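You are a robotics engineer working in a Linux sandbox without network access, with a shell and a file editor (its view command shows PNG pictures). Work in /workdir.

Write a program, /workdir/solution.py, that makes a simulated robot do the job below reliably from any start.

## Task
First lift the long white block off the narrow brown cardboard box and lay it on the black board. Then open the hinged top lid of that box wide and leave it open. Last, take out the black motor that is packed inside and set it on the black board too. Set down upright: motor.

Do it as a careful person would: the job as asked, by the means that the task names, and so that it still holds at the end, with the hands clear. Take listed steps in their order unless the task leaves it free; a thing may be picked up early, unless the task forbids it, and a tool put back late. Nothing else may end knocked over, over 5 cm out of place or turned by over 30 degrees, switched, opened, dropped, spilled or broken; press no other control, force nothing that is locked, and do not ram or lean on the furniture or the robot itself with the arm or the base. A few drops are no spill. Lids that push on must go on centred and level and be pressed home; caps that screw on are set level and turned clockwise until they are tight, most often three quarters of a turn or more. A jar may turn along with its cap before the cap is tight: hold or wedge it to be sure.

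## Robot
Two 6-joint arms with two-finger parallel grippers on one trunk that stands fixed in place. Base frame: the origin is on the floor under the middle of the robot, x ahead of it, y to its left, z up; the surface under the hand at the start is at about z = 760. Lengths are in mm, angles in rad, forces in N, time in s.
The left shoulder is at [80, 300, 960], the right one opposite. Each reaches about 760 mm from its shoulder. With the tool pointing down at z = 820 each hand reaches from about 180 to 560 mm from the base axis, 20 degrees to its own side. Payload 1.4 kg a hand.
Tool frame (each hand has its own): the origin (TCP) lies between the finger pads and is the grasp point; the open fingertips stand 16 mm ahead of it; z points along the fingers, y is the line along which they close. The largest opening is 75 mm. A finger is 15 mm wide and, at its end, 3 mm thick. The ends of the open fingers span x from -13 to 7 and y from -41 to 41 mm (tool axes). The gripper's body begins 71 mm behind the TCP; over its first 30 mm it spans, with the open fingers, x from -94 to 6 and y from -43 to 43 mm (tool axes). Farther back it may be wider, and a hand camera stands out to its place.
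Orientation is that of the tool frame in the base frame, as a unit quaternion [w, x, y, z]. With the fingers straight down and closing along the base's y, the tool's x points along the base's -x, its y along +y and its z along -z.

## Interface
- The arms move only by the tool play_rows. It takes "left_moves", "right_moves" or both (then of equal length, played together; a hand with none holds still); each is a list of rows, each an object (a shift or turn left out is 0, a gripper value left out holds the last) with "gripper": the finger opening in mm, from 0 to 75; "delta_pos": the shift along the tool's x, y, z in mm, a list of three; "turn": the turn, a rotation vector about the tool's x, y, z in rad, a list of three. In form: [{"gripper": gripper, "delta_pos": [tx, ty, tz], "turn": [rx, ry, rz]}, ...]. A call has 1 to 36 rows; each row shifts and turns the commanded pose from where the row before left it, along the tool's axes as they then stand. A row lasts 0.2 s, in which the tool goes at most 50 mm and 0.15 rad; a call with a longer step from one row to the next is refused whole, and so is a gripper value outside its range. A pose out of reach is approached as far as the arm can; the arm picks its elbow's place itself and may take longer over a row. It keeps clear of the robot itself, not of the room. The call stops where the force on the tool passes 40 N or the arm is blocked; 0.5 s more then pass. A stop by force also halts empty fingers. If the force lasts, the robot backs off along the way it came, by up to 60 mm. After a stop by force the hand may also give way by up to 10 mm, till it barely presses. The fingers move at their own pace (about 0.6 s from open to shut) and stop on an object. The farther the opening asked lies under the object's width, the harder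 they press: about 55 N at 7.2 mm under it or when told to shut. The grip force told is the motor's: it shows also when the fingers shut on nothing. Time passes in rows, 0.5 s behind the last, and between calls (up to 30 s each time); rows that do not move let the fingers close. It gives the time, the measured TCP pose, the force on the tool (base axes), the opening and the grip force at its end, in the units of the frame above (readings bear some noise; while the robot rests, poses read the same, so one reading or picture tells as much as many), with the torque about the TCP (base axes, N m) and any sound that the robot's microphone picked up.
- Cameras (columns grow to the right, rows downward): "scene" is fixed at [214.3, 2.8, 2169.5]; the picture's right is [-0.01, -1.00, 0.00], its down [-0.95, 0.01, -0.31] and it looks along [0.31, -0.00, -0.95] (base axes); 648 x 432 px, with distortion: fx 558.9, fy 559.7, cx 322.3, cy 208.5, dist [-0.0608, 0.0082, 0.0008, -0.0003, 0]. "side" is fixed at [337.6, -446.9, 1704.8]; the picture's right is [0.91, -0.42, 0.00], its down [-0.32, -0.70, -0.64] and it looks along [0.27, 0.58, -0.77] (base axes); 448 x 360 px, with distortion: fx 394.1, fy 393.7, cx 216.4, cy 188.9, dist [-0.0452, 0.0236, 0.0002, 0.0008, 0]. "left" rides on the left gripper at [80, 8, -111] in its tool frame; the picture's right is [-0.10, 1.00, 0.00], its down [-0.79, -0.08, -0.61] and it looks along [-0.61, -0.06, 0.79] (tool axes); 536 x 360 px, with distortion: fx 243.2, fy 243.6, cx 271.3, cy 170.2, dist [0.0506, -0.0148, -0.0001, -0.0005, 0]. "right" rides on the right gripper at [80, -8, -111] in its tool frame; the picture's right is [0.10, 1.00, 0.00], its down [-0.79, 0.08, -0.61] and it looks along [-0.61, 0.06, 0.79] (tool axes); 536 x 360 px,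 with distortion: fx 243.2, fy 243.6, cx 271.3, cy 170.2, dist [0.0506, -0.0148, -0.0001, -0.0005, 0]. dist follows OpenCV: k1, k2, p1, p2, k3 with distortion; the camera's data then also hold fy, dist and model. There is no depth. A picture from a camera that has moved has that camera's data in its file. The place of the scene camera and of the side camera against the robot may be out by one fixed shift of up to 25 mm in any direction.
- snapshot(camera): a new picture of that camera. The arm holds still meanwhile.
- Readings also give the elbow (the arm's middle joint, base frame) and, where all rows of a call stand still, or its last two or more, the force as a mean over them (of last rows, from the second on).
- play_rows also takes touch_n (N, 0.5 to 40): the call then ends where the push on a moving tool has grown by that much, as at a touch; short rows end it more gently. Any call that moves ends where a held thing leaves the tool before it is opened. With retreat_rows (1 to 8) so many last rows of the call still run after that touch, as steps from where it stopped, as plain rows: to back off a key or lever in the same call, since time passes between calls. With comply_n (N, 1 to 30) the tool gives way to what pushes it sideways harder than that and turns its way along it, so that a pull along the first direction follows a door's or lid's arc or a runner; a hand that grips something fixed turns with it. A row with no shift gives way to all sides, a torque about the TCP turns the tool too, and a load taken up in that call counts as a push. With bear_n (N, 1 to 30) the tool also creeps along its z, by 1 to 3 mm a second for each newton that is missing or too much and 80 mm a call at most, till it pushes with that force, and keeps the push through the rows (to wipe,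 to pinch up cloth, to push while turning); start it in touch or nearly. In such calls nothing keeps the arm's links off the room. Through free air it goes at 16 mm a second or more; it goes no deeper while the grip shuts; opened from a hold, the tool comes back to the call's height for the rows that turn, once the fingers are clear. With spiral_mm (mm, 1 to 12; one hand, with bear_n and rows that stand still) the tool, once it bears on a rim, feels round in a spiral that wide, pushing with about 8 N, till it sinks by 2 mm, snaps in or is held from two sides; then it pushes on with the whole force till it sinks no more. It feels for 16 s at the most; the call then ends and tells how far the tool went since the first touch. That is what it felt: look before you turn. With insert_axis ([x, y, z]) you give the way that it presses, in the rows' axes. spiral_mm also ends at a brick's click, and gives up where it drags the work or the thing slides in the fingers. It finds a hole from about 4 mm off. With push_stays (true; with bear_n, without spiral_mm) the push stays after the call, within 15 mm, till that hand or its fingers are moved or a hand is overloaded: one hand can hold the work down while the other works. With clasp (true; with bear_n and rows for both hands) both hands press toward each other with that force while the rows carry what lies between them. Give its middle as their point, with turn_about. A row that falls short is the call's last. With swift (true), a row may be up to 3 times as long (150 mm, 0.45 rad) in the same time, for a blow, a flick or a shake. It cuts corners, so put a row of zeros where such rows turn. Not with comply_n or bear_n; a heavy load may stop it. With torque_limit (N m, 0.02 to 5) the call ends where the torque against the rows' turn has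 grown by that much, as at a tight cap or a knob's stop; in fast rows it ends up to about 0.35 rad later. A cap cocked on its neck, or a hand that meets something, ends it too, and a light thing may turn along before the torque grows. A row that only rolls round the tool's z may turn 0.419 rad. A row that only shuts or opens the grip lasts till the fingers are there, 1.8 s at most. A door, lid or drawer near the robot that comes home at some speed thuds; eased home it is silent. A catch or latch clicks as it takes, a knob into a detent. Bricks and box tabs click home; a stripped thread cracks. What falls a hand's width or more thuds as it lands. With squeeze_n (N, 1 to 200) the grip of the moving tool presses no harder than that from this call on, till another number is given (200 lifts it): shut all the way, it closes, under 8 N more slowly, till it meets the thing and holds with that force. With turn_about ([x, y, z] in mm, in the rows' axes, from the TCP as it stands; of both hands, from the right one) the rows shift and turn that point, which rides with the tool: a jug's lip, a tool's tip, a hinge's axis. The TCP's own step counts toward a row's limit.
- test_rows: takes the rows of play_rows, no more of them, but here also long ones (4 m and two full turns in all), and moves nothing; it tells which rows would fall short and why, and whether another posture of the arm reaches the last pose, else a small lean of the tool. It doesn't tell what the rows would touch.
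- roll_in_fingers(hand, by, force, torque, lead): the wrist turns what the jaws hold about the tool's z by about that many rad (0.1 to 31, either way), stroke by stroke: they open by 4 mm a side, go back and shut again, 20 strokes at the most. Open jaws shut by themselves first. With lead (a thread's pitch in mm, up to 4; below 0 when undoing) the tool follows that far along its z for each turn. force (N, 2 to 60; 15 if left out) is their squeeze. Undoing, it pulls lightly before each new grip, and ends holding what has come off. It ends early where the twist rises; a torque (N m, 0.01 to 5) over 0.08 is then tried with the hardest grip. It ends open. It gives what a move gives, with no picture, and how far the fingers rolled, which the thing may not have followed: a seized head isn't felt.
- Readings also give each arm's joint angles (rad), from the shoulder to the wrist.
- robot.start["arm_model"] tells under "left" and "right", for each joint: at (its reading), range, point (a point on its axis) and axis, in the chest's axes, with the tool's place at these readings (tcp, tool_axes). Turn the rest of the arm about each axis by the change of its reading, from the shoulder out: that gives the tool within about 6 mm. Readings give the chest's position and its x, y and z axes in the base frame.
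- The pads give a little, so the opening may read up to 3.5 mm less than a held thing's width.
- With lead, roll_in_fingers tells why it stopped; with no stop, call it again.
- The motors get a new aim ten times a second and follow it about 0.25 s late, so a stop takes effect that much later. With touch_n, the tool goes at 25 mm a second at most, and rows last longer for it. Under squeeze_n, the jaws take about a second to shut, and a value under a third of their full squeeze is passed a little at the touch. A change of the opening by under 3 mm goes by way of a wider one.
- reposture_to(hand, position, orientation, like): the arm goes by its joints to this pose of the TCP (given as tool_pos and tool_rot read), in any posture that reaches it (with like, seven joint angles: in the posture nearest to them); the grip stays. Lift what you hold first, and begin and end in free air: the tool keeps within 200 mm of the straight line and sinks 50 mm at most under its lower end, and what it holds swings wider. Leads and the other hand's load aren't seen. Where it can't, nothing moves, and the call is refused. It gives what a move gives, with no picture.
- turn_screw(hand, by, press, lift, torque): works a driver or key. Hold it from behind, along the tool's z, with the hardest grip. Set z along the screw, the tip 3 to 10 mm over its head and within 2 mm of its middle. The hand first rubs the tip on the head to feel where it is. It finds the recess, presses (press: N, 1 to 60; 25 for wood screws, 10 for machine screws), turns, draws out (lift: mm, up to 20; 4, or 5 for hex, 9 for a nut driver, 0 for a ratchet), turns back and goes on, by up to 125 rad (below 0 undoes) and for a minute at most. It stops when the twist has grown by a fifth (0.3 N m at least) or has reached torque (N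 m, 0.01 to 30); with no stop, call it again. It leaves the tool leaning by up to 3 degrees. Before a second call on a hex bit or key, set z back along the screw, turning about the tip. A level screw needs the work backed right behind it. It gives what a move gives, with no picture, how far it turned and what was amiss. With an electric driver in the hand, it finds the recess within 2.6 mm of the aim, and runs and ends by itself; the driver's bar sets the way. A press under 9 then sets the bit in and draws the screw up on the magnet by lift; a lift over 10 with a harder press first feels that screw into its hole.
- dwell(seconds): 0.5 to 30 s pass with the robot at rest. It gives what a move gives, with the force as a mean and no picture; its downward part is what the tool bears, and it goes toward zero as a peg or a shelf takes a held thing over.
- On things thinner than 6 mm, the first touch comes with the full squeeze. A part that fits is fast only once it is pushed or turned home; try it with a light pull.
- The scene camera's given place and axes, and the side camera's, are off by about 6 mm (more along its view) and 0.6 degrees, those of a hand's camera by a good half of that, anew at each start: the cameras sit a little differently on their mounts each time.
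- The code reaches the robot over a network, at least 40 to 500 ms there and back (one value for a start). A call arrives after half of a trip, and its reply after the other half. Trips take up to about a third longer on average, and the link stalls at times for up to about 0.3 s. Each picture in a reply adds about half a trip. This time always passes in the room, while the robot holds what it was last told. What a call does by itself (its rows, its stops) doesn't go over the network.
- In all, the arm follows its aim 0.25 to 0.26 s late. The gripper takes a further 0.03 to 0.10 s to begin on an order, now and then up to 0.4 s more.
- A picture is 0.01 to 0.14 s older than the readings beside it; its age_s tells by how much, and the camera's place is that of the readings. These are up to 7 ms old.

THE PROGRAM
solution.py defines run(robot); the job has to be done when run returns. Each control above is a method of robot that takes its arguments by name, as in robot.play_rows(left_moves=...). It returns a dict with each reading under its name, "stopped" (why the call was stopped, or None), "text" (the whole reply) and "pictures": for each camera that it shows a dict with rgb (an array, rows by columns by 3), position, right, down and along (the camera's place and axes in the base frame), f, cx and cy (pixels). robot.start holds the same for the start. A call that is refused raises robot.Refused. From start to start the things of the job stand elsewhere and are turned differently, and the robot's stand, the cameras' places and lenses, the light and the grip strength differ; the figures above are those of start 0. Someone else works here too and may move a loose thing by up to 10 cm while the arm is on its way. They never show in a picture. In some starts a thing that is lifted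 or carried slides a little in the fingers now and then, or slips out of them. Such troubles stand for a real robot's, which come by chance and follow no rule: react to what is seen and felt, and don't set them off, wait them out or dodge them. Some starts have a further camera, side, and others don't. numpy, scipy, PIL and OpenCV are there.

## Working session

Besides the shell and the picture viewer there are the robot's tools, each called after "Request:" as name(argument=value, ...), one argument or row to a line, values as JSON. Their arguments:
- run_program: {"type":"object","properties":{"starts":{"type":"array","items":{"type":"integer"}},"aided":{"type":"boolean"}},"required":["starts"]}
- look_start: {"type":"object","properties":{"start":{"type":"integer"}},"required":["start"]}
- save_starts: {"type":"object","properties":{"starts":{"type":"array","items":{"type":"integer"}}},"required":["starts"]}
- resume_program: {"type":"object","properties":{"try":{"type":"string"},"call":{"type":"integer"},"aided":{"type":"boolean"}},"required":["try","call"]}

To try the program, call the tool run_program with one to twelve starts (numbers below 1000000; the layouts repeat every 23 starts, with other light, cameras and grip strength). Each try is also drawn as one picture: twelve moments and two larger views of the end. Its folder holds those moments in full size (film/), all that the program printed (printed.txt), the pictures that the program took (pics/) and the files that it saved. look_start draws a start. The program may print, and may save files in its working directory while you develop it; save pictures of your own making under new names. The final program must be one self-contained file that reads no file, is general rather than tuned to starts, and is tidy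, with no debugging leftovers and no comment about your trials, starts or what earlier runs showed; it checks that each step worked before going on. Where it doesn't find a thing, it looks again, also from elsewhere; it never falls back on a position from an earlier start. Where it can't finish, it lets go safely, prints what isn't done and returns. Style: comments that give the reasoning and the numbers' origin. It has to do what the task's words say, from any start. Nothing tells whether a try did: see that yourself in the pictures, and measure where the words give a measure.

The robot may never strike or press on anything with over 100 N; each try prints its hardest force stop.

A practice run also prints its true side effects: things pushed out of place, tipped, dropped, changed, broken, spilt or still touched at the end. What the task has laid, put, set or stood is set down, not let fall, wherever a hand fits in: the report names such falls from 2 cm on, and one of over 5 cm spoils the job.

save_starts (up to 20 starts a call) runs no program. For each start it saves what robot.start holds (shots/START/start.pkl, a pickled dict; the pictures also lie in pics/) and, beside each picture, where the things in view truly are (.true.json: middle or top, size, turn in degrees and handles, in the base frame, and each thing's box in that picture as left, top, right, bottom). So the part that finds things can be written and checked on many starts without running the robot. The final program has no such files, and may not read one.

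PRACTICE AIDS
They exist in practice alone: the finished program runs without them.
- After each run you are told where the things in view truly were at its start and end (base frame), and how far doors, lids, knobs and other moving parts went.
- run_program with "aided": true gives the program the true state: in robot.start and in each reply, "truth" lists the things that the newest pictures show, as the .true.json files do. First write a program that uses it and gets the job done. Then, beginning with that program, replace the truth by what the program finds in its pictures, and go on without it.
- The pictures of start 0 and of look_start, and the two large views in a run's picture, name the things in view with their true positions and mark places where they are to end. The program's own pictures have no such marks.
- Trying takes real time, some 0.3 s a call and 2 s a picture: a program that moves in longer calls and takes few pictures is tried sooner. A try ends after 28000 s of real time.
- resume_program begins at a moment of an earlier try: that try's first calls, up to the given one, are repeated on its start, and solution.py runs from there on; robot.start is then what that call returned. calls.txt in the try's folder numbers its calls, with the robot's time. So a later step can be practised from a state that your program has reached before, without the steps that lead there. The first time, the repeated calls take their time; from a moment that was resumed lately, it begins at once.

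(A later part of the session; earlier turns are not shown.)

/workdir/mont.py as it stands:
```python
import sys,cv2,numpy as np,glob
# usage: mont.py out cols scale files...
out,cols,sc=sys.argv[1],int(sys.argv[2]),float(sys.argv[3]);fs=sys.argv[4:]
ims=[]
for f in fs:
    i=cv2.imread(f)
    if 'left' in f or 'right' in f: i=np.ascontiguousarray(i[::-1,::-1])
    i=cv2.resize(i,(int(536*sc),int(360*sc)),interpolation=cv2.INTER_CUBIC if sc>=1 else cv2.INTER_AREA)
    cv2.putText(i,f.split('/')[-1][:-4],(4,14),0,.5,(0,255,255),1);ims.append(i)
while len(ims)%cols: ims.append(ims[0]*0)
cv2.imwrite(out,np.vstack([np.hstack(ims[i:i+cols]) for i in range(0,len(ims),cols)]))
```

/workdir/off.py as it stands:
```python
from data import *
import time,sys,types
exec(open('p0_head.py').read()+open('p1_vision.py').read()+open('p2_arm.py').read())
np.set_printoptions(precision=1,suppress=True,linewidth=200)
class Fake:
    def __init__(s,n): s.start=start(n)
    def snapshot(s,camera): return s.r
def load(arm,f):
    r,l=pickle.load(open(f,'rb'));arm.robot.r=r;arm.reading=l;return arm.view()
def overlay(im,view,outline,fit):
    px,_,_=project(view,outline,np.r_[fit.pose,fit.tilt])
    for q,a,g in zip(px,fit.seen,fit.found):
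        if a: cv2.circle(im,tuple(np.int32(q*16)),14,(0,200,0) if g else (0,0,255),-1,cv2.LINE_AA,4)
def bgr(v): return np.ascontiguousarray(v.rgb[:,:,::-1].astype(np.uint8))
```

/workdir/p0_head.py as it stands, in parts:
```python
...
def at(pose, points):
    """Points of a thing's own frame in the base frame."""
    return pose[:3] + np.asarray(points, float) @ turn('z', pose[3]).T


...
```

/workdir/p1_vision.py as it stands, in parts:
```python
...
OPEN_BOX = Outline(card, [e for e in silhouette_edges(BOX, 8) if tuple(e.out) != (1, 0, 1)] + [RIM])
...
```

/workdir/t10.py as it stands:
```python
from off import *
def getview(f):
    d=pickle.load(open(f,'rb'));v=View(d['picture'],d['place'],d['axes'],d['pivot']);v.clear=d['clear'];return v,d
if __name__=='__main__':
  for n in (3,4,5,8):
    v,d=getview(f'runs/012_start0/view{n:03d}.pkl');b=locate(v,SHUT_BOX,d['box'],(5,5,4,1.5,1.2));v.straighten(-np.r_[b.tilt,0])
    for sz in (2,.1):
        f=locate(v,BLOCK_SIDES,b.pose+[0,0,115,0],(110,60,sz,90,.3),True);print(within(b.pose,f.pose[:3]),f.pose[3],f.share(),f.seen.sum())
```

Request:
run_program(
  starts=[106,107,108,109,110,111,112,113,114,115,116,117],
)

```text
start 106: the program ran to its end; ended at 217 s after 175 calls; force stops 0; side effects: none; picture: runs/046_start106/film.png
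truly, at the start (base frame, mm): white block middle [590.0, 160.0, 883.0]; black board middle [453.0, -123.0, 768.0], turned 177.0 degrees; cardboard box lid middle [588.0, 160.0, 874.0], turned to -0.0 degrees (shut 0.0, open 150.0); yellow sticky flag middle [524.0, -318.0, 760.0], turned 138.0 degrees; flat usb plug middle [466.0, 456.0, 764.0], turned -5.0 degrees; small screwdriver middle [563.0, -394.0, 767.0], turned -53.0 degrees; usb lead middle [616.0, 304.0, 764.0]; cardboard box middle [591.0, 160.0, 816.0], turned 90.0 degrees; eraser middle [450.0, -520.0, 766.0], turned -110.0 degrees; yellow sticky flag middle [462.0, -89.0, 779.0], turned 88.0 degrees; data plug middle [562.0, 456.0, 764.0], turned 30.0 degrees; driver bit middle [629.0, -398.0, 763.0], turned -88.0 degrees; sticky note pad middle [610.0, -439.0, 769.0], turned -70.0 degrees; yellow sticky flag middle [479.0, -24.0, 777.0], turned -5.0 degrees; yellow pencil middle [664.0, -426.0, 764.0], turned -92.0 degrees; data lead middle [717.0, 243.0, 766.0]
truly, at the end (base frame, mm): white block middle [369.0, -121.0, 785.0]; black board middle [453.0, -123.0, 768.0], turned 177.0 degrees; cardboard box lid middle [768.0, 165.0, 931.0], turned to 145.7 degrees (shut 0.0, open 150.0); long stepper motor middle [403.0, -41.0, 810.0], turned 94.0 degrees; eraser middle [450.0, -520.0, 766.0], turned -110.0 degrees; marker pen middle [460.0, -650.0, 769.0], turned -78.0 degrees; cardboard box middle [586.0, 167.0, 816.0], turned 89.0 degrees; data plug middle [562.0, 456.0, 764.0], turned 30.0 degrees; usb lead middle [616.0, 304.0, 764.0]; yellow sticky flag middle [524.0, -318.0, 760.0], turned 138.0 degrees; sticky note pad middle [610.0, -439.0, 769.0], turned -70.0 degrees; small screwdriver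 middle [563.0, -394.0, 767.0], turned -53.0 degrees; yellow sticky flag middle [479.0, -24.0, 777.0], turned -5.0 degrees; driver bit middle [629.0, -398.0, 763.0], turned -88.0 degrees; sponge middle [470.0, -820.0, 776.0]; yellow jar lid middle [711.0, -494.0, 844.0], turned -90.0 degrees
truly, parts that move: cardboard box lid turns from 0 (shut) to 150 (open) degrees: -0 at the start, -0 to 145.7 on the way, 145.7 at the end; jog button slides from 0 (shut) to 3 (open) mm: -0 at the start, -0 to -0 on the way, -0 at the end; red stop knob slides from 0 (shut) to 7 (open) mm: 0 at the start, 0 to 0 on the way, 0 at the end; self test button slides from 0 (shut) to 2 (open) mm: -0 at the start, -0 to -0 on the way, -0 at the end; control box power switch turns from -9 (shut) to 9 (open) degrees: 9 at the start, 9 to 9 on the way, 9 at the end; clear button slides from 0 (shut) to 2 (open) mm: -0 at the start, -0 to -0 on the way, -0 at the end; home button slides from 0 (shut) to 2 (open) mm: -0 at the start, -0 to -0 on the way, -0 at the end

start 107: the program ran to its end; ended at 183 s after 131 calls; force stops 0; side effects: none; picture: runs/046_start107/film.png
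truly, at the start (base frame, mm): white block middle [574.0, 157.0, 883.0]; black board middle [491.0, -84.0, 768.0], turned -169.0 degrees; cardboard box lid middle [588.0, 160.0, 874.0], turned to -0.0 degrees (shut 0.0, open 150.0); yellow sticky flag middle [524.0, -318.0, 760.0], turned 138.0 degrees; flat usb plug middle [466.0, 456.0, 764.0], turned -5.0 degrees; small screwdriver middle [563.0, -394.0, 767.0], turned -53.0 degrees; usb lead middle [616.0, 304.0, 764.0]; cardboard box middle [591.0, 160.0, 816.0], turned 90.0 degrees; data plug middle [562.0, 456.0, 764.0], turned 30.0 degrees; eraser middle [450.0, -520.0, 766.0], turned -110.0 degrees; driver bit middle [629.0, -398.0, 763.0], turned -88.0 degrees; sticky note pad middle [610.0, -439.0, 769.0], turned -70.0 degrees; yellow sticky flag middle [489.0, -48.0, 779.0], turned 101.0 degrees; yellow pencil middle [664.0, -426.0, 764.0], turned -92.0 degrees; yellow sticky flag middle [493.0, 18.0, 777.0], turned 8.0 degrees; data lead middle [717.0, 243.0, 766.0]
truly, at the end (base frame, mm): white block middle [399.0, -16.0, 785.0]; black board middle [491.0, -84.0, 768.0], turned -169.0 degrees; cardboard box lid middle [769.0, 161.0, 931.0], turned to 145.8 degrees (shut 0.0, open 150.0); long stepper motor middle [559.0, 30.0, 810.0], turned 90.0 degrees; eraser middle [450.0, -520.0, 766.0], turned -110.0 degrees; flat usb plug middle [466.0, 456.0, 764.0], turned -5.0 degrees; marker pen middle [460.0, -650.0, 769.0], turned -78.0 degrees; cardboard box middle [587.0, 161.0, 816.0], turned 90.0 degrees; data plug middle [562.0, 456.0, 764.0], turned 30.0 degrees; usb lead middle [616.0, 304.0, 764.0]; yellow sticky flag middle [524.0, -318.0, 760.0], turned 138.0 degrees; yellow sticky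 flag middle [493.0, 18.0, 777.0], turned 8.0 degrees; small screwdriver middle [563.0, -394.0, 767.0], turned -53.0 degrees; sticky note pad middle [610.0, -439.0, 769.0], turned -70.0 degrees; driver bit middle [629.0, -398.0, 763.0], turned -88.0 degrees; yellow jar lid middle [711.0, -494.0, 844.0], turned -90.0 degrees
truly, parts that move: cardboard box lid turns from 0 (shut) to 150 (open) degrees: -0 at the start, -0 to 145.8 on the way, 145.8 at the end; jog button slides from 0 (shut) to 3 (open) mm: -0 at the start, -0 to -0 on the way, -0 at the end; red stop knob slides from 0 (shut) to 7 (open) mm: 0 at the start, 0 to 0 on the way, 0 at the end; control box power switch turns from -9 (shut) to 9 (open) degrees: 9 at the start, 9 to 9 on the way, 9 at the end; self test button slides from 0 (shut) to 2 (open) mm: -0 at the start, -0 to -0 on the way, -0 at the end; home button slides from 0 (shut) to 2 (open) mm: -0 at the start, -0 to -0 on the way, -0 at the end; clear button slides from 0 (shut) to 2 (open) mm: -0 at the start, -0 to -0 on the way, -0 at the end

start 108: the program ran to its end; ended at 198 s after 140 calls; force stops 0; side effects: none; picture: runs/046_start108/film.png
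truly, at the start (base frame, mm): white block middle [633.0, 207.0, 883.0]; black board middle [482.0, -68.0, 769.0], turned 105.0 degrees; cardboard box lid middle [588.0, 210.0, 874.0], turned to -0.0 degrees (shut 0.0, open 150.0); yellow sticky flag middle [524.0, -268.0, 760.0], turned 138.0 degrees; eraser middle [450.0, -470.0, 766.0], turned -110.0 degrees; small screwdriver middle [563.0, -344.0, 767.0], turned -53.0 degrees; cardboard box middle [591.0, 210.0, 816.0], turned 90.0 degrees; flat usb plug middle [466.0, 506.0, 764.0], turned -5.0 degrees; usb lead middle [616.0, 354.0, 764.0]; sticky note pad middle [610.0, -389.0, 769.0], turned -70.0 degrees; driver bit middle [629.0, -348.0, 763.0], turned -88.0 degrees; yellow sticky flag middle [517.0, -64.0, 779.0], turned 15.0 degrees; data plug middle [562.0, 506.0, 764.0], turned 30.0 degrees; yellow pencil middle [664.0, -376.0, 764.0], turned -92.0 degrees; yellow sticky flag middle [584.0, -63.0, 777.0], turned -78.0 degrees; marker pen middle [460.0, -600.0, 769.0], turned -78.0 degrees
truly, at the end (base frame, mm): white block middle [429.0, 32.0, 785.0]; black board middle [482.0, -68.0, 769.0], turned 105.0 degrees; cardboard box lid middle [763.0, 212.0, 934.0], turned to 143.9 degrees (shut 0.0, open 150.0); long stepper motor middle [541.0, 83.0, 811.0], turned 110.0 degrees; eraser middle [450.0, -470.0, 766.0], turned -110.0 degrees; marker pen middle [460.0, -600.0, 769.0], turned -78.0 degrees; cardboard box middle [583.0, 211.0, 816.0], turned 90.0 degrees; flat usb plug middle [466.0, 506.0, 764.0], turned -5.0 degrees; usb lead middle [616.0, 354.0, 764.0]; data plug middle [562.0, 506.0, 764.0], turned 30.0 degrees; sticky note pad middle [610.0, -389.0, 769.0], turned -70.0 degrees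; sponge middle [470.0, -770.0, 776.0]; small screwdriver middle [563.0, -344.0, 767.0], turned -53.0 degrees; yellow sticky flag middle [524.0, -268.0, 760.0], turned 138.0 degrees; aa battery middle [650.0, -598.0, 767.0], turned 0.0 degrees; driver bit middle [629.0, -348.0, 763.0], turned -88.0 degrees
truly, parts that move: cardboard box lid turns from 0 (shut) to 150 (open) degrees: -0 at the start, -0 to 143.9 on the way, 143.9 at the end; jog button slides from 0 (shut) to 3 (open) mm: -0 at the start, -0 to -0 on the way, -0 at the end; self test button slides from 0 (shut) to 2 (open) mm: -0 at the start, -0 to -0 on the way, -0 at the end; home button slides from 0 (shut) to 2 (open) mm: -0 at the start, -0 to -0 on the way, -0 at the end; control box power switch turns from -9 (shut) to 9 (open) degrees: 9 at the start, 9 to 9 on the way, 9 at the end; clear button slides from 0 (shut) to 2 (open) mm: -0 at the start, -0 to -0 on the way, -0 at the end

start 109: the program ran to its end; ended at 180 s after 156 calls; force stops 0; side effects: none; picture: runs/046_start109/film.png
truly, at the start (base frame, mm): white block middle [623.0, 152.0, 883.0]; black board middle [584.0, -76.0, 768.0], turned -92.0 degrees; cardboard box lid middle [588.0, 160.0, 874.0], turned to -0.0 degrees (shut 0.0, open 150.0); yellow sticky flag middle [524.0, -318.0, 760.0], turned 138.0 degrees; flat usb plug middle [466.0, 456.0, 764.0], turned -5.0 degrees; small screwdriver middle [563.0, -394.0, 767.0], turned -53.0 degrees; eraser middle [450.0, -520.0, 766.0], turned -110.0 degrees; usb lead middle [616.0, 304.0, 764.0]; cardboard box middle [591.0, 160.0, 816.0], turned 90.0 degrees; data plug middle [562.0, 456.0, 764.0], turned 30.0 degrees; driver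 bit middle [629.0, -398.0, 763.0], turned -88.0 degrees; sticky note pad middle [610.0, -439.0, 769.0], turned -70.0 degrees; yellow sticky flag middle [485.0, -52.0, 777.0], turned 85.0 degrees; yellow sticky flag middle [549.0, -69.0, 779.0], turned 178.0 degrees; yellow pencil middle [664.0, -426.0, 764.0], turned -92.0 degrees; data lead middle [717.0, 243.0, 766.0]
truly, at the end (base frame, mm): white block middle [563.0, -36.0, 785.0]; black board middle [584.0, -77.0, 768.0], turned -92.0 degrees; cardboard box lid middle [772.0, 158.0, 931.0], turned to 145.9 degrees (shut 0.0, open 150.0); long stepper motor middle [552.0, 41.0, 810.0], turned 87.0 degrees; eraser middle [450.0, -520.0, 766.0], turned -110.0 degrees; marker pen middle [460.0, -650.0, 769.0], turned -78.0 degrees; cardboard box middle [590.0, 159.0, 816.0], turned 90.0 degrees; usb lead middle [616.0, 304.0, 764.0]; data plug middle [562.0, 456.0, 764.0], turned 30.0 degrees; yellow sticky flag middle [524.0, -318.0, 760.0], turned 138.0 degrees; sticky note pad middle [610.0, -439.0, 769.0], turned -70.0 degrees; small screwdriver middle [563.0, -394.0, 767.0], turned -53.0 degrees; driver bit middle [629.0, -398.0, 763.0], turned -88.0 degrees; yellow jar lid middle [711.0, -494.0, 844.0], turned -90.0 degrees; yellow pencil middle [664.0, -426.0, 764.0], turned -92.0 degrees; sponge middle [470.0, -820.0, 776.0]
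truly, parts that move: cardboard box lid turns from 0 (shut) to 150 (open) degrees: -0 at the start, -0 to 145.9 on the way, 145.9 at the end; jog button slides from 0 (shut) to 3 (open) mm: -0 at the start, -0 to -0 on the way, -0 at the end; red stop knob slides from 0 (shut) to 7 (open) mm: 0 at the start, 0 to 0 on the way, 0 at the end; self test button slides from 0 (shut) to 2 (open) mm: -0 at the start, -0 to -0 on the way, -0 at the end; home button slides from 0 (shut) to 2 (open) mm: -0 at the start, -0 to -0 on the way, -0 at the end; clear button slides from 0 (shut) to 2 (open) mm: -0 at the start, -0 to -0 on the way, -0 at the end; control box power switch turns from -9 (shut) to 9 (open) degrees: 9 at the start, 9 to 9 on the way, 9 at the end

start 110: the program ran to its end; ended at 203 s after 147 calls; force stops 0; side effects: none; picture: runs/046_start110/film.png
truly, at the start (base frame, mm): white block middle [564.0, 228.0, 883.0]; black board middle [473.0, -71.0, 768.0], turned 175.0 degrees; cardboard box lid middle [588.0, 210.0, 874.0], turned to -0.0 degrees (shut 0.0, open 150.0); yellow sticky flag middle [524.0, -268.0, 760.0], turned 138.0 degrees; eraser middle [450.0, -470.0, 766.0], turned -110.0 degrees; small screwdriver middle [563.0, -344.0, 767.0], turned -53.0 degrees; cardboard box middle [591.0, 210.0, 816.0], turned 90.0 degrees; flat usb plug middle [466.0, 506.0, 764.0], turned -5.0 degrees; usb lead middle [616.0, 354.0, 764.0]; sticky note pad middle [610.0, -389.0, 769.0], turned -70.0 degrees; driver bit middle [629.0, -348.0, 763.0], turned -88.0 degrees; data plug middle [562.0, 506.0, 764.0], turned 30.0 degrees; yellow pencil middle [664.0, -376.0, 764.0], turned -92.0 degrees; yellow sticky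 flag middle [483.0, -37.0, 779.0], turned 86.0 degrees; yellow sticky flag middle [502.0, 27.0, 777.0], turned -7.0 degrees; marker pen middle [460.0, -600.0, 769.0], turned -78.0 degrees
truly, at the end (base frame, mm): white block middle [403.0, 30.0, 785.0]; black board middle [473.0, -71.0, 768.0], turned 175.0 degrees; cardboard box lid middle [779.0, 212.0, 925.0], turned to 150.0 degrees (shut 0.0, open 150.0); long stepper motor middle [571.0, -3.0, 810.0], turned 71.0 degrees; eraser middle [450.0, -470.0, 766.0], turned -110.0 degrees; marker pen middle [460.0, -600.0, 769.0], turned -78.0 degrees; cardboard box middle [594.0, 212.0, 816.0], turned 90.0 degrees; flat usb plug middle [466.0, 506.0, 764.0], turned -5.0 degrees; usb lead middle [616.0, 354.0, 764.0]; data plug middle [562.0, 506.0, 764.0], turned 30.0 degrees; yellow sticky flag middle [502.0, 27.0, 777.0], turned -7.0 degrees; sponge middle [470.0, -770.0, 776.0]; sticky note pad middle [610.0, -389.0, 769.0], turned -70.0 degrees; small screwdriver middle [563.0, -344.0, 767.0], turned -53.0 degrees; yellow sticky flag middle [483.0, -37.0, 779.0], turned 86.0 degrees; yellow sticky flag middle [524.0, -268.0, 760.0], turned 138.0 degrees
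truly, parts that move: cardboard box lid turns from 0 (shut) to 150 (open) degrees: -0 at the start, -0 to 150 on the way, 150 at the end; jog button slides from 0 (shut) to 3 (open) mm: -0 at the start, -0 to -0 on the way, -0 at the end; red stop knob slides from 0 (shut) to 7 (open) mm: 0 at the start, 0 to 0 on the way, 0 at the end; self test button slides from 0 (shut) to 2 (open) mm: -0 at the start, -0 to -0 on the way, -0 at the end; home button slides from 0 (shut) to 2 (open) mm: -0 at the start, -0 to -0 on the way, -0 at the end; clear button slides from 0 (shut) to 2 (open) mm: -0 at the start, -0 to -0 on the way, -0 at the end; control box power switch turns from -9 (shut) to 9 (open) degrees: 9 at the start, 9 to 9 on the way, 9 at the end

start 111: the program ran to its end; ended at 205 s after 144 calls; force stops 0; side effects: none; picture: runs/046_start111/film.png
truly, at the start (base frame, mm): white block middle [604.0, 214.0, 883.0]; black board middle [584.0, -26.0, 768.0], turned -92.0 degrees; cardboard box lid middle [588.0, 210.0, 874.0], turned to -0.0 degrees (shut 0.0, open 150.0); yellow sticky flag middle [524.0, -268.0, 760.0], turned 138.0 degrees; eraser middle [450.0, -470.0, 766.0], turned -110.0 degrees; small screwdriver middle [563.0, -344.0, 767.0], turned -53.0 degrees; cardboard box middle [591.0, 210.0, 816.0], turned 90.0 degrees; flat usb plug middle [466.0, 506.0, 764.0], turned -5.0 degrees; usb lead middle [616.0, 354.0, 764.0]; sticky note pad middle [610.0, -389.0, 769.0], turned -70.0 degrees; driver bit middle [629.0, -348.0, 763.0], turned -88.0 degrees; data plug middle [562.0, 506.0, 764.0], turned 30.0 degrees; yellow pencil middle [664.0, -376.0, 764.0], turned -92.0 degrees; yellow sticky flag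 middle [485.0, -2.0, 777.0], turned 85.0 degrees; marker pen middle [460.0, -600.0, 769.0], turned -78.0 degrees; yellow sticky flag middle [549.0, -19.0, 779.0], turned 178.0 degrees
truly, at the end (base frame, mm): white block middle [539.0, -62.0, 785.0]; black board middle [584.0, -27.0, 768.0], turned -92.0 degrees; cardboard box lid middle [807.0, 199.0, 930.0], turned to 146.5 degrees (shut 0.0, open 150.0); long stepper motor middle [627.0, 96.0, 810.0], turned 84.0 degrees; eraser middle [450.0, -470.0, 766.0], turned -110.0 degrees; marker pen middle [460.0, -600.0, 769.0], turned -78.0 degrees; flat usb plug middle [466.0, 506.0, 764.0], turned -5.0 degrees; cardboard box middle [625.0, 209.0, 816.0], turned 87.0 degrees; usb lead middle [616.0, 354.0, 764.0]; data plug middle [562.0, 506.0, 764.0], turned 30.0 degrees; sponge middle [470.0, -770.0, 776.0]; yellow sticky flag middle [485.0, -2.0, 777.0], turned 85.0 degrees; sticky note pad middle [610.0, -389.0, 769.0], turned -70.0 degrees; small screwdriver middle [563.0, -344.0, 767.0], turned -53.0 degrees; yellow sticky flag middle [524.0, -268.0, 760.0], turned 138.0 degrees; aa battery middle [650.0, -598.0, 767.0], turned 0.0 degrees
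truly, parts that move: cardboard box lid turns from 0 (shut) to 150 (open) degrees: -0 at the start, -0 to 146.5 on the way, 146.5 at the end; jog button slides from 0 (shut) to 3 (open) mm: -0 at the start, -0 to -0 on the way, -0 at the end; red stop knob slides from 0 (shut) to 7 (open) mm: 0 at the start, 0 to 0 on the way, 0 at the end; control box power switch turns from -9 (shut) to 9 (open) degrees: 9 at the start, 9 to 9 on the way, 9 at the end; self test button slides from 0 (shut) to 2 (open) mm: -0 at the start, -0 to -0 on the way, -0 at the end; home button slides from 0 (shut) to 2 (open) mm: -0 at the start, -0 to -0 on the way, -0 at the end; clear button slides from 0 (shut) to 2 (open) mm: -0 at the start, -0 to -0 on the way, -0 at the end

start 112: the program ran to its end; ended at 198 s after 146 calls; force stops 0; side effects: none; picture: runs/046_start112/film.png
truly, at the start (base frame, mm): white block middle [613.0, 160.0, 883.0]; black board middle [547.0, -113.0, 768.0], turned 179.0 degrees; cardboard box lid middle [588.0, 160.0, 874.0], turned to -0.0 degrees (shut 0.0, open 150.0); yellow sticky flag middle [524.0, -318.0, 760.0], turned 138.0 degrees; flat usb plug middle [466.0, 456.0, 764.0], turned -5.0 degrees; small screwdriver middle [563.0, -394.0, 767.0], turned -53.0 degrees; usb lead middle [616.0, 304.0, 764.0]; cardboard box middle [591.0, 160.0, 816.0], turned 90.0 degrees; eraser middle [450.0, -520.0, 766.0], turned -110.0 degrees; data plug middle [562.0, 456.0, 764.0], turned 30.0 degrees; driver bit middle [629.0, -398.0, 763.0], turned -88.0 degrees; sticky note pad middle [610.0, -439.0, 769.0], turned -70.0 degrees; yellow sticky flag middle [554.0, -78.0, 779.0], turned 90.0 degrees; yellow pencil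 middle [664.0, -426.0, 764.0], turned -92.0 degrees; data lead middle [717.0, 243.0, 766.0]; yellow sticky flag middle [569.0, -14.0, 777.0], turned -3.0 degrees
truly, at the end (base frame, mm): white block middle [468.0, -95.0, 785.0]; black board middle [547.0, -113.0, 768.0], turned 179.0 degrees; cardboard box lid middle [765.0, 161.0, 936.0], turned to 142.3 degrees (shut 0.0, open 150.0); long stepper motor middle [496.0, -15.0, 810.0], turned 90.0 degrees; eraser middle [450.0, -520.0, 766.0], turned -110.0 degrees; marker pen middle [460.0, -650.0, 769.0], turned -78.0 degrees; cardboard box middle [587.0, 163.0, 816.0], turned 89.0 degrees; data plug middle [562.0, 456.0, 764.0], turned 30.0 degrees; usb lead middle [616.0, 304.0, 764.0]; yellow sticky flag middle [524.0, -318.0, 760.0], turned 138.0 degrees; small screwdriver middle [563.0, -394.0, 767.0], turned -53.0 degrees; sticky note pad middle [610.0, -439.0, 769.0], turned -70.0 degrees; driver bit middle [629.0, -398.0, 763.0], turned -88.0 degrees; yellow jar lid middle [711.0, -494.0, 844.0], turned -90.0 degrees; yellow pencil middle [664.0, -426.0, 764.0], turned -92.0 degrees; data lead middle [717.0, 243.0, 766.0]
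truly, parts that move: cardboard box lid turns from 0 (shut) to 150 (open) degrees: -0 at the start, -0 to 142.3 on the way, 142.3 at the end; jog button slides from 0 (shut) to 3 (open) mm: -0 at the start, -0 to -0 on the way, -0 at the end; red stop knob slides from 0 (shut) to 7 (open) mm: 0 at the start, 0 to 0 on the way, 0 at the end; self test button slides from 0 (shut) to 2 (open) mm: -0 at the start, -0 to -0 on the way, -0 at the end; home button slides from 0 (shut) to 2 (open) mm: -0 at the start, -0 to -0 on the way, -0 at the end; clear button slides from 0 (shut) to 2 (open) mm: -0 at the start, -0 to -0 on the way, -0 at the end; control box power switch turns from -9 (shut) to 9 (open) degrees: 9 at the start, 9 to 9 on the way, 9 at the end

start 113: the program ran to its end; ended at 244 s after 173 calls; force stops 0; side effects: none; picture: runs/046_start113/film.png
truly, at the start (base frame, mm): white block middle [613.0, 160.0, 883.0]; black board middle [493.0, -116.0, 769.0], turned -98.0 degrees; cardboard box lid middle [588.0, 160.0, 874.0], turned to -0.0 degrees (shut 0.0, open 150.0); yellow sticky flag middle [524.0, -318.0, 760.0], turned 138.0 degrees; flat usb plug middle [466.0, 456.0, 764.0], turned -5.0 degrees; yellow sticky flag middle [460.0, -105.0, 779.0], turned 172.0 degrees; small screwdriver middle [563.0, -394.0, 767.0], turned -53.0 degrees; yellow sticky flag middle [397.0, -81.0, 777.0], turned 79.0 degrees; usb lead middle [616.0, 304.0, 764.0]; cardboard box middle [591.0, 160.0, 816.0], turned 90.0 degrees; data plug middle [562.0, 456.0, 764.0], turned 30.0 degrees; eraser middle [450.0, -520.0, 766.0], turned -110.0 degrees; driver bit middle [629.0, -398.0, 763.0], turned -88.0 degrees; sticky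 note pad middle [610.0, -439.0, 769.0], turned -70.0 degrees; yellow pencil middle [664.0, -426.0, 764.0], turned -92.0 degrees; data lead middle [717.0, 243.0, 766.0]
truly, at the end (base frame, mm): white block middle [449.0, 24.0, 785.0]; black board middle [493.0, -116.0, 769.0], turned -98.0 degrees; cardboard box lid middle [769.0, 162.0, 932.0], turned to 145.5 degrees (shut 0.0, open 150.0); long stepper motor middle [506.0, -48.0, 811.0], turned 86.0 degrees; eraser middle [450.0, -520.0, 766.0], turned -110.0 degrees; flat usb plug middle [466.0, 456.0, 764.0], turned -5.0 degrees; marker pen middle [460.0, -650.0, 769.0], turned -78.0 degrees; cardboard box middle [587.0, 161.0, 816.0], turned 90.0 degrees; data plug middle [562.0, 456.0, 764.0], turned 30.0 degrees; usb lead middle [616.0, 304.0, 764.0]; yellow sticky flag middle [524.0, -318.0, 760.0], turned 138.0 degrees; small screwdriver middle [563.0, -394.0, 767.0], turned -53.0 degrees; sticky note pad middle [610.0, -439.0, 769.0], turned -70.0 degrees; driver bit middle [629.0, -398.0, 763.0], turned -88.0 degrees; yellow jar lid middle [711.0, -494.0, 844.0], turned -90.0 degrees; yellow pencil middle [664.0, -426.0, 764.0], turned -92.0 degrees
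truly, parts that move: cardboard box lid turns from 0 (shut) to 150 (open) degrees: -0 at the start, -0 to 145.5 on the way, 145.5 at the end; jog button slides from 0 (shut) to 3 (open) mm: -0 at the start, -0 to -0 on the way, -0 at the end; red stop knob slides from 0 (shut) to 7 (open) mm: 0 at the start, 0 to 0 on the way, 0 at the end; self test button slides from 0 (shut) to 2 (open) mm: -0 at the start, -0 to -0 on the way, -0 at the end; home button slides from 0 (shut) to 2 (open) mm: -0 at the start, -0 to -0 on the way, -0 at the end; control box power switch turns from -9 (shut) to 9 (open) degrees: 9 at the start, 9 to 9 on the way, 9 at the end; clear button slides from 0 (shut) to 2 (open) mm: -0 at the start, -0 to -0 on the way, -0 at the end

start 114: the program ran to its end; ended at 159 s after 130 calls; force stops 0; side effects: none; picture: runs/046_start114/film.png
truly, at the start (base frame, mm): white block middle [622.0, 146.0, 883.0]; black board middle [507.0, -84.0, 768.0], turned -1.0 degrees; cardboard box lid middle [588.0, 160.0, 874.0], turned to -0.0 degrees (shut 0.0, open 150.0); yellow sticky flag middle [484.0, -183.0, 777.0], turned 176.0 degrees; yellow sticky flag middle [524.0, -318.0, 760.0], turned 138.0 degrees; flat usb plug middle [466.0, 456.0, 764.0], turned -5.0 degrees; yellow sticky flag middle [500.0, -119.0, 779.0], turned -91.0 degrees; small screwdriver middle [563.0, -394.0, 767.0], turned -53.0 degrees; usb lead middle [616.0, 304.0, 764.0]; cardboard box middle [591.0, 160.0, 816.0], turned 90.0 degrees; data plug middle [562.0, 456.0, 764.0], turned 30.0 degrees; eraser middle [450.0, -520.0, 766.0], turned -110.0 degrees; driver bit middle [629.0, -398.0, 763.0], turned -88.0 degrees; sticky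 note pad middle [610.0, -439.0, 769.0], turned -70.0 degrees; yellow pencil middle [664.0, -426.0, 764.0], turned -92.0 degrees; data lead middle [717.0, 243.0, 766.0]
truly, at the end (base frame, mm): white block middle [452.0, 3.0, 785.0]; black board middle [507.0, -84.0, 768.0], turned -1.0 degrees; cardboard box lid middle [767.0, 161.0, 935.0], turned to 143.0 degrees (shut 0.0, open 150.0); long stepper motor middle [441.0, -70.0, 810.0], turned 91.0 degrees; eraser middle [450.0, -520.0, 766.0], turned -110.0 degrees; flat usb plug middle [466.0, 456.0, 764.0], turned -5.0 degrees; marker pen middle [460.0, -650.0, 769.0], turned -78.0 degrees; cardboard box middle [588.0, 161.0, 816.0], turned 90.0 degrees; data plug middle [562.0, 456.0, 764.0], turned 30.0 degrees; usb lead middle [616.0, 304.0, 764.0]; yellow sticky flag middle [524.0, -318.0, 760.0], turned 138.0 degrees; small screwdriver middle [563.0, -394.0, 767.0], turned -53.0 degrees; sticky note pad middle [610.0, -439.0, 769.0], turned -70.0 degrees; driver bit middle [629.0, -398.0, 763.0], turned -88.0 degrees; yellow jar lid middle [711.0, -494.0, 844.0], turned -90.0 degrees; yellow pencil middle [664.0, -426.0, 764.0], turned -92.0 degrees
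truly, parts that move: cardboard box lid turns from 0 (shut) to 150 (open) degrees: -0 at the start, -0 to 143 on the way, 143 at the end; jog button slides from 0 (shut) to 3 (open) mm: -0 at the start, -0 to -0 on the way, -0 at the end; red stop knob slides from 0 (shut) to 7 (open) mm: 0 at the start, 0 to 0 on the way, 0 at the end; control box power switch turns from -9 (shut) to 9 (open) degrees: 9 at the start, 9 to 9 on the way, 9 at the end; self test button slides from 0 (shut) to 2 (open) mm: -0 at the start, -0 to -0 on the way, -0 at the end; home button slides from 0 (shut) to 2 (open) mm: -0 at the start, -0 to -0 on the way, -0 at the end; clear button slides from 0 (shut) to 2 (open) mm: -0 at the start, -0 to -0 on the way, -0 at the end

start 115: the program ran to its end; ended at 211 s after 160 calls; force stops 0; side effects: none; picture: runs/046_start115/film.png
truly, at the start (base frame, mm): white block middle [592.0, 156.0, 883.0]; black board middle [515.0, -78.0, 768.0], turned -170.0 degrees; cardboard box lid middle [588.0, 160.0, 874.0], turned to -0.0 degrees (shut 0.0, open 150.0); yellow sticky flag middle [524.0, -318.0, 760.0], turned 138.0 degrees; flat usb plug middle [466.0, 456.0, 764.0], turned -5.0 degrees; small screwdriver middle [563.0, -394.0, 767.0], turned -53.0 degrees; usb lead middle [616.0, 304.0, 764.0]; cardboard box middle [591.0, 160.0, 816.0], turned 90.0 degrees; eraser middle [450.0, -520.0, 766.0], turned -110.0 degrees; data plug middle [562.0, 456.0, 764.0], turned 30.0 degrees; driver bit middle [629.0, -398.0, 763.0], turned -88.0 degrees; sticky note pad middle [610.0, -439.0, 769.0], turned -70.0 degrees; yellow sticky flag middle [513.0, -42.0, 779.0], turned 101.0 degrees; yellow pencil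 middle [664.0, -426.0, 764.0], turned -92.0 degrees; yellow sticky flag middle [518.0, 24.0, 777.0], turned 8.0 degrees; data lead middle [717.0, 243.0, 766.0]
truly, at the end (base frame, mm): white block middle [443.0, -90.0, 785.0]; black board middle [515.0, -78.0, 768.0], turned -170.0 degrees; cardboard box lid middle [761.0, 163.0, 934.0], turned to 143.5 degrees (shut 0.0, open 150.0); long stepper motor middle [438.0, -10.0, 810.0], turned 90.0 degrees; eraser middle [450.0, -520.0, 766.0], turned -110.0 degrees; flat usb plug middle [466.0, 456.0, 764.0], turned -5.0 degrees; marker pen middle [460.0, -650.0, 769.0], turned -78.0 degrees; cardboard box middle [582.0, 163.0, 816.0], turned 90.0 degrees; data plug middle [562.0, 456.0, 764.0], turned 30.0 degrees; usb lead middle [616.0, 304.0, 764.0]; yellow sticky flag middle [524.0, -318.0, 760.0], turned 138.0 degrees; yellow sticky flag middle [518.0, 24.0, 777.0], turned 8.0 degrees; sticky note pad middle [610.0, -439.0, 769.0], turned -70.0 degrees; small screwdriver middle [563.0, -394.0, 767.0], turned -53.0 degrees; driver bit middle [629.0, -398.0, 763.0], turned -88.0 degrees; sponge middle [470.0, -820.0, 776.0]
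truly, parts that move: cardboard box lid turns from 0 (shut) to 150 (open) degrees: -0 at the start, -0 to 143.5 on the way, 143.5 at the end; jog button slides from 0 (shut) to 3 (open) mm: -0 at the start, -0 to -0 on the way, -0 at the end; red stop knob slides from 0 (shut) to 7 (open) mm: 0 at the start, 0 to 0 on the way, 0 at the end; control box power switch turns from -9 (shut) to 9 (open) degrees: 9 at the start, 9 to 9 on the way, 9 at the end; home button slides from 0 (shut) to 2 (open) mm: -0 at the start, -0 to -0 on the way, -0 at the end; clear button slides from 0 (shut) to 2 (open) mm: -0 at the start, -0 to -0 on the way, -0 at the end; self test button slides from 0 (shut) to 2 (open) mm: -0 at the start, -0 to -0 on the way, -0 at the end

start 116: the program ran to its end; ended at 194 s after 157 calls; force stops 0; side effects: none; picture: runs/046_start116/film.png
truly, at the start (base frame, mm): white block middle [613.0, 160.0, 883.0]; black board middle [492.0, -98.0, 768.0], turned -96.0 degrees; cardboard box lid middle [588.0, 160.0, 874.0], turned to -0.0 degrees (shut 0.0, open 150.0); yellow sticky flag middle [524.0, -318.0, 760.0], turned 138.0 degrees; flat usb plug middle [466.0, 456.0, 764.0], turned -5.0 degrees; small screwdriver middle [563.0, -394.0, 767.0], turned -53.0 degrees; yellow sticky flag middle [459.0, -87.0, 779.0], turned 174.0 degrees; usb lead middle [616.0, 304.0, 764.0]; cardboard box middle [591.0, 160.0, 816.0], turned 90.0 degrees; eraser middle [450.0, -520.0, 766.0], turned -110.0 degrees; data plug middle [562.0, 456.0, 764.0], turned 30.0 degrees; yellow sticky flag middle [395.0, -66.0, 777.0], turned 81.0 degrees; driver bit middle [629.0, -398.0, 763.0], turned -88.0 degrees; sticky note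 pad middle [610.0, -439.0, 769.0], turned -70.0 degrees; yellow pencil middle [664.0, -426.0, 764.0], turned -92.0 degrees; data lead middle [717.0, 243.0, 766.0]
truly, at the end (base frame, mm): white block middle [449.0, -7.0, 785.0]; black board middle [492.0, -98.0, 768.0], turned -96.0 degrees; cardboard box lid middle [775.0, 160.0, 928.0], turned to 147.9 degrees (shut 0.0, open 150.0); long stepper motor middle [572.0, 19.0, 810.0], turned 88.0 degrees; eraser middle [450.0, -520.0, 766.0], turned -110.0 degrees; flat usb plug middle [466.0, 456.0, 764.0], turned -5.0 degrees; marker pen middle [460.0, -650.0, 769.0], turned -78.0 degrees; cardboard box middle [591.0, 160.0, 816.0], turned 90.0 degrees; data plug middle [562.0, 456.0, 764.0], turned 30.0 degrees; usb lead middle [616.0, 304.0, 764.0]; yellow sticky flag middle [524.0, -318.0, 760.0], turned 138.0 degrees; small screwdriver middle [563.0, -394.0, 767.0], turned -53.0 degrees; sticky note pad middle [610.0, -439.0, 769.0], turned -70.0 degrees; driver bit middle [629.0, -398.0, 763.0], turned -88.0 degrees; yellow jar lid middle [711.0, -494.0, 844.0], turned -90.0 degrees; yellow pencil middle [664.0, -426.0, 764.0], turned -92.0 degrees
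truly, parts that move: cardboard box lid turns from 0 (shut) to 150 (open) degrees: -0 at the start, -0 to 147.9 on the way, 147.9 at the end; jog button slides from 0 (shut) to 3 (open) mm: -0 at the start, -0 to -0 on the way, -0 at the end; red stop knob slides from 0 (shut) to 7 (open) mm: 0 at the start, 0 to 0 on the way, 0 at the end; self test button slides from 0 (shut) to 2 (open) mm: -0 at the start, -0 to -0 on the way, -0 at the end; control box power switch turns from -9 (shut) to 9 (open) degrees: 9 at the start, 9 to 9 on the way, 9 at the end; home button slides from 0 (shut) to 2 (open) mm: -0 at the start, -0 to -0 on the way, -0 at the end; clear button slides from 0 (shut) to 2 (open) mm: -0 at the start, -0 to -0 on the way, -0 at the end

start 117: the program ran to its end; ended at 181 s after 144 calls; force stops 0; side effects: none; picture: runs/046_start117/film.png
truly, at the start (base frame, mm): white block middle [617.0, 151.0, 883.0]; black board middle [584.0, -76.0, 768.0], turned -92.0 degrees; cardboard box lid middle [588.0, 160.0, 874.0], turned to -0.0 degrees (shut 0.0, open 150.0); yellow sticky flag middle [524.0, -318.0, 760.0], turned 138.0 degrees; flat usb plug middle [466.0, 456.0, 764.0], turned -5.0 degrees; small screwdriver middle [563.0, -394.0, 767.0], turned -53.0 degrees; usb lead middle [616.0, 304.0, 764.0]; cardboard box middle [591.0, 160.0, 816.0], turned 90.0 degrees; data plug middle [562.0, 456.0, 764.0], turned 30.0 degrees; eraser middle [450.0, -520.0, 766.0], turned -110.0 degrees; driver bit middle [629.0, -398.0, 763.0], turned -88.0 degrees; sticky note pad middle [610.0, -439.0, 769.0], turned -70.0 degrees; yellow sticky flag middle [485.0, -52.0, 777.0], turned 85.0 degrees; yellow sticky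 flag middle [549.0, -69.0, 779.0], turned 178.0 degrees; yellow pencil middle [664.0, -426.0, 764.0], turned -92.0 degrees; data lead middle [717.0, 243.0, 766.0]
truly, at the end (base frame, mm): white block middle [560.0, -21.0, 785.0]; black board middle [584.0, -77.0, 768.0], turned -92.0 degrees; cardboard box lid middle [772.0, 161.0, 925.0], turned to 150.0 degrees (shut 0.0, open 150.0); long stepper motor middle [584.0, 55.0, 810.0], turned 87.0 degrees; eraser middle [450.0, -520.0, 766.0], turned -110.0 degrees; flat usb plug middle [466.0, 456.0, 764.0], turned -5.0 degrees; marker pen middle [460.0, -650.0, 769.0], turned -78.0 degrees; cardboard box middle [586.0, 160.0, 816.0], turned 90.0 degrees; data plug middle [562.0, 456.0, 764.0], turned 30.0 degrees; usb lead middle [616.0, 304.0, 764.0]; yellow sticky flag middle [524.0, -318.0, 760.0], turned 138.0 degrees; small screwdriver middle [563.0, -394.0, 767.0], turned -53.0 degrees; sticky note pad middle [610.0, -439.0, 769.0], turned -70.0 degrees; driver bit middle [629.0, -398.0, 763.0], turned -88.0 degrees; yellow jar lid middle [711.0, -494.0, 844.0], turned -90.0 degrees; yellow pencil middle [664.0, -426.0, 764.0], turned -92.0 degrees
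truly, parts that move: cardboard box lid turns from 0 (shut) to 150 (open) degrees: -0 at the start, -0 to 150 on the way, 150 at the end; jog button slides from 0 (shut) to 3 (open) mm: -0 at the start, -0 to -0 on the way, -0 at the end; red stop knob slides from 0 (shut) to 7 (open) mm: 0 at the start, 0 to 0 on the way, 0 at the end; self test button slides from 0 (shut) to 2 (open) mm: -0 at the start, -0 to -0 on the way, -0 at the end; home button slides from 0 (shut) to 2 (open) mm: -0 at the start, -0 to -0 on the way, -0 at the end; control box power switch turns from -9 (shut) to 9 (open) degrees: 9 at the start, 9 to 9 on the way, 9 at the end; clear button slides from 0 (shut) to 2 (open) mm: -0 at the start, -0 to -0 on the way, -0 at the end
```

```bash
cd /workdir; grep -E "^[<>] (push_lid|raise|pinch|lid_angle|pick|put|transfer)|_BOX'\]" runs/046_start111/log.txt | cut -c1-100 | awk '{print}' | head -60 | cut -c1-90; awk '/> push_lid/{f=1} /< push_lid/{f=0} f' runs/046_start111/log.txt | cut -c1-130
```

```text
     fit ['SHUT_BOX'] W [587.  229.9 760.   -0.1] [0. 0.] 0.85 108
     fit ['SHUT_BOX'] W [594.4 204.2 769.4  -0.3] [ 0.6 -7. ] 0.95 108
> transfer block
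     fit ['SHUT_BOX']  [593.2 202.  771.4   0.1] [-0.2  0.2] 0.98 108
> pick block 44.0
< pick True
> put
< put True
< transfer None
> lid_angle
     fit ['SHUT_BOX']  [592.9 200.9 771.1  -0.1] [-0.  -0.3] 1.00 96
< lid_angle 0
> raise_lid 2.3
> pinch_lid 2.3
     fit ['SHUT_BOX']  [592.1 204.6 773.    0.5] [ 0.  -0.1] 1.00 91
     fit ['SHUT_BOX']  [592.1 205.8 772.7   0.6] [ 0.  -0.1] 0.99 97
     fit ['SHUT_BOX']  [592.  205.5 772.6   0.5] [-0.   0.1] 0.99 99
< pinch_lid True
< raise_lid 1
> lid_angle
     fit ['OPEN_BOX']  [588.2 204.1 771.    0.2] [0.  0.1] 0.98 60
< lid_angle 28
> push_lid
     fit ['OPEN_BOX'] W [629.8 236.1 764.1  -4.7] [-4.6 -6.8] 0.63 82
< push_lid None
> lid_angle
     fit ['OPEN_BOX']  [585.4 206.3 771.3   0.9] [-0.3  0.4] 0.31 55
     fit ['OPEN_BOX'] W [626.3 201.5 772.   -2.7] [-0.   0.3] 1.00 59
     fit ['OPEN_BOX']  [631.8 202.3 777.4  -2.8] [ 0.4 -1.3] 0.98 63
< lid_angle 28
> push_lid
     fit ['OPEN_BOX'] W [613.8 192.2 792.4  -7.3] [-3.  -6.7] 0.77 69
< push_lid None
> lid_angle
     fit ['OPEN_BOX']  [634.6 203.2 781.4  -2.8] [-0.3 -0.9] 0.98 61
< lid_angle 140
> transfer motor
     fit ['OPEN_BOX']  [625.3 204.4 773.7  -2.7] [0.3 0.8] 0.96 80
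     fit ['MOTOR_IN_BOX'] W [617.3 205.3 775.8 -92.7] [0. 0.] 1.00 40
> pick motor 14.0
     fit ['OPEN_BOX']  [625.4 205.  779.4  -2.8] [-0.   0.1] 1.00 40
     fit ['MOTOR_IN_BOX']  [618.  205.9 781.9 -92.2] [-0. -0.] 1.00 30
     fit ['OPEN_BOX']  [624.8 203.9 777.7  -2.8] [0.  0.5] 0.92 36
     fit ['MOTOR_IN_BOX']  [618.7 204.7 780.1 -92.3] [ 0. -0.] 0.97 40
     fit ['OPEN_BOX']  [624.  203.1 777.7  -2.9] [0.  0.1] 0.89 36
     fit ['MOTOR_IN_BOX']  [619.7 203.8 779.8 -92.1] [ 0. -0.] 0.95 22
< pick True
> put
< put True
< transfer None
> transfer block
< transfer None
> lid_angle
     fit ['OPEN_BOX']  [624.5 202.6 771.6  -3.2] [0.1 0.2] 0.97 91
< lid_angle 145
> push_lid
   t88 grip 1 tip [ 474.4  205.7 1011.6] aim None lean 17 bend 50 F [-4  1  0] op 0.0  
   t92 mv 16 tip [445.9 204.  971.8] aim [445.2 203.5 974. ] lean 64 bend 136 F [4 2 2] op 0.0  
   t94 mv 2 tip [447.7 202.3 933.2] aim [445.2 203.5 929. ] lean 66 bend 142 F [1 1 0] op 0.0  
  view 17 
     fit ['OPEN_BOX'] W [629.8 236.1 764.1  -4.7] [-4.6 -6.8] 0.63 82
   t97 mv 6 tip [505.8 241.5 909.1] aim [507.1 244.  905.1] lean 66 bend 135 F [-4 -1  4] op 0.0  
   t99 mv 6 tip [581.1 245.1 908.2] aim [582.8 244.2 909. ] lean 65 bend 116 F [-6  0  2] op 0.0  
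   t101 mv 4 tip [598.7 244.4 934.3] aim [599.5 244.3 952.3] lean 67 bend 111 F [ 2  0 -1] op 0.0  
   t102 mv 4 tip [623.1 244.  980.3] aim [623.1 244.4 983.1] lean 72 bend 105 F [1 1 0] op 0.0  
   t104 mv 3 tip [ 652.2  245.7 1020.7] aim [ 653.8  244.5 1006.7] lean 78 bend 98 F [-9 -1  1] op 0.0  
   t105 mv 3 tip [ 690.1  245.3 1027. ] aim [ 689.7  244.6 1021.5] lean 81 bend 88 F [-9  1  1] op 0.0  
   t106 mv 3 tip [ 728.7  244.9 1028.1] aim [ 728.1  244.8 1026.6] lean 80 bend 75 F [-8  1  0] op 0.0  
   t108 mv 3 tip [ 764.   243.7 1012.4] aim [ 764.7  244.9 1014.7] lean 80 bend 63 F [-12   1   1] op 0.0  
   t109 mv 3 tip [795.8 245.1 993.8] aim [795.3 245.  994.5] lean 80 bend 50 F [-13   0   0] op 0.0  
   t110 mv 2 tip [811.6 244.3 978.9] aim [811.5 245.1 977.4] lean 80 bend 43 F [-12   0   0] op 0.0  
   t112 mv 2 tip [823.  243.7 955.8] aim [823.8 245.1 958.4] lean 79 bend 36 F [-10   0   0] op 0.0  
   t113 mv 3 tip [774.7 245.6 987.7] aim [773.  243.5 995.8] lean 78 bend 59 F [10 -1 -1] op 0.0  
   t117 mv 16 tip [ 573.   245.8 1013.8] aim [ 570.1  244.2 1017.1] lean 45 bend 74 F [ 9 -2  3] op 74.2  
> push_lid
   t123 grip 1 tip [ 508.7  204.5 1006.1] aim None lean 15 bend 35 F [-5  1 -3] op 0.0  
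   t127 mv 16 tip [491.6 209.5 974.1] aim [489.  209.3 980.4] lean 64 bend 127 F [2 0 1] op 0.0  
   t128 mv 2 tip [489.2 208.3 941.6] aim [489.  209.3 935.4] lean 66 bend 134 F [-3  1  3] op 0.0  
  view 20 
     fit ['OPEN_BOX'] W [613.8 192.2 792.4  -7.3] [-3.  -6.7] 0.77 69
   t131 mv 1 tip [488.8 207.6 927.3] aim [491.7 205.9 933.4] lean 64 bend 134 F [-4  2  1] op 0.0  
   t133 mv 6 tip [568.2 199.4 942.7] aim [567.3 202.2 937.3] lean 66 bend 115 F [-6  1  0] op 0.0  
   t134 mv 3 tip [584.  199.9 968.8] aim [584.  201.4 980.7] lean 68 bend 111 F [-2 -1 -2] op 0.0  
   t136 mv 4 tip [ 607.3  200.4 1014.8] aim [ 607.5  200.2 1011.4] lean 73 bend 104 F [-1  0 -3] op 0.0  
   t137 mv 3 tip [ 635.4  200.3 1041.5] aim [ 638.2  198.7 1035. ] lean 77 bend 97 F [-6  0 -1] op 0.0  
   t138 mv 3 tip [ 672.6  197.6 1050.6] aim [ 674.   196.9 1049.8] lean 80 bend 88 F [-10   1   0] op 0.0  
   t140 mv 3 tip [ 714.9  194.5 1060.1] aim [ 712.4  195.  1054.9] lean 81 bend 74 F [-10   1  -1] op 0.0  
   t141 mv 3 tip [ 748.7  192.3 1045.9] aim [ 749.   193.2 1043. ] lean 81 bend 63 F [-9  1  0] op 0.0  
   t142 mv 3 tip [ 780.2  192.4 1022.8] aim [ 779.5  191.7 1022.8] lean 80 bend 52 F [-11   1   0] op 0.0  
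   t144 mv 2 tip [ 796.2  190.5 1005.1] aim [ 795.7  190.9 1005.8] lean 80 bend 45 F [-12   1  -1] op 0.0  
   t145 mv 2 tip [807.7 190.3 987.6] aim [808.  190.3 986.8] lean 80 bend 41 F [-12   1   0] op 0.0  
   t146 mv 3 tip [ 761.6  193.9 1015.7] aim [ 757.8  192.8 1027.6] lean 78 bend 59 F [ 9 -1  0] op 0.0  
   t150 mv 15 tip [ 553.5  202.8 1041.2] aim [ 554.6  202.8 1045.4] lean 45 bend 71 F [ 6 -1  1] op 75.0  
```

```bash
cd /workdir; python3 mont.py v/a.png 2 1.3 runs/046_start111/ov0{17,20}_left.jpg; cat > t51.py <<'E'
from t10 import *
import glob,re
items=[]
for f in sorted(glob.glob('runs/04[0-9]_*/log.txt')+glob.glob('runs/03[0-9]_*/log.txt')):
    t=open(f).read()
    for m in re.finditer(r'< lid_angle (\d+)\n> push_lid\n(?:.*\n){3}  view (\d+).*\n +fit \[.OPEN_BOX.\] W \[([^\]]*)\] \[([^\]]*)\] ([\d.]+) (\d+)',t):
        items.append((f[:-7]+'view%03d.pkl'%int(m[2]),int(m[1]),np.array(m[3].split(),float),np.array(m[4].split(),float),float(m[5])))
pickle.dump(items,open('push_items.pkl','wb'))
mouth=np.array([-98,0,113.]);D=[];S=[]
for f,lid,p,tilt,s in items:
    d=pickle.load(open(f,'rb'));dd=at(p,mouth)-at(d['box'],mouth);D.append(dd);S.append(s)
    if s<0.72 or np.abs(dd).max()>22: print(f,lid,dd,tilt,s)
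D=np.array(D);print(len(D),'mean',D.mean(0),'sd',D.std(0),'share pct',np.percentile(S,[0,5,25,50,75])*100)
E
python3 t51.py
```

```text
runs/033_start15/view020.pkl 28 [-9.8 -4.9 15.7] [-3.6 -3.2] 0.69
runs/033_start21/view018.pkl 28 [22.8 13.1 -0.7] [-2.1  0.2] 0.56
runs/034_start80/view023.pkl 28 [18.8 16.1  1.3] [-3.5  0.1] 0.59
runs/035_start73/view021.pkl 28 [35.6 22.3 19.1] [-7.9  7.4] 0.73
runs/035_start84/view019.pkl 28 [-13.1  -5.8  13. ] [-2.1 -3.6] 0.55
runs/035_start88/view020.pkl 28 [-23.1  -9.3  25.1] [-3.7 -9.1] 0.79
runs/035_start93/view022.pkl 28 [17.  12.  -1.1] [-3.6  0.8] 0.48
runs/041_start1017/view023.pkl 28 [12.5  2.7 -5.8] [-0.2  0.1] 0.58
runs/041_start1021/view020.pkl 28 [ 18.4   7.8 -13.6] [-0.5 -0.2] 0.63
runs/044_start1008/view017.pkl 28 [-14.9  -0.9  23.5] [-5.2 -7.1] 0.85
runs/044_start1009/view018.pkl 28 [ 5.8 -5.   8.8] [ 0.9 -0.4] 0.6
runs/044_start1011/view021.pkl 28 [12.4  6.8 -5.4] [-1.6 -0.6] 0.62
runs/044_start1012/view023.pkl 28 [17.6 19.4  6. ] [-3.3  2.4] 0.53
runs/045_start94/view020.pkl 28 [18.  17.5  2.7] [-4.  -2.8] 0.42
runs/046_start107/view018.pkl 28 [-6.  -3.2 12.2] [-2.3 -2.1] 0.55
runs/046_start110/view023.pkl 28 [28.  14.1 -5.7] [-2.5 -1.4] 0.57
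runs/046_start111/view017.pkl 28 [41.9 40.4 -6.9] [-4.6 -6.8] 0.63
runs/046_start116/view024.pkl 28 [ 44.8  25.  -17.3] [-1.9  1.8] 0.49
runs/046_start117/view022.pkl 28 [32.7 26.3  7.7] [-6.8  1.1] 0.5
92 mean [3.6 0.7 1.7] sd [11.4  7.9  9.6] share pct [42.  54.1 82.8 95.  99. ]
```

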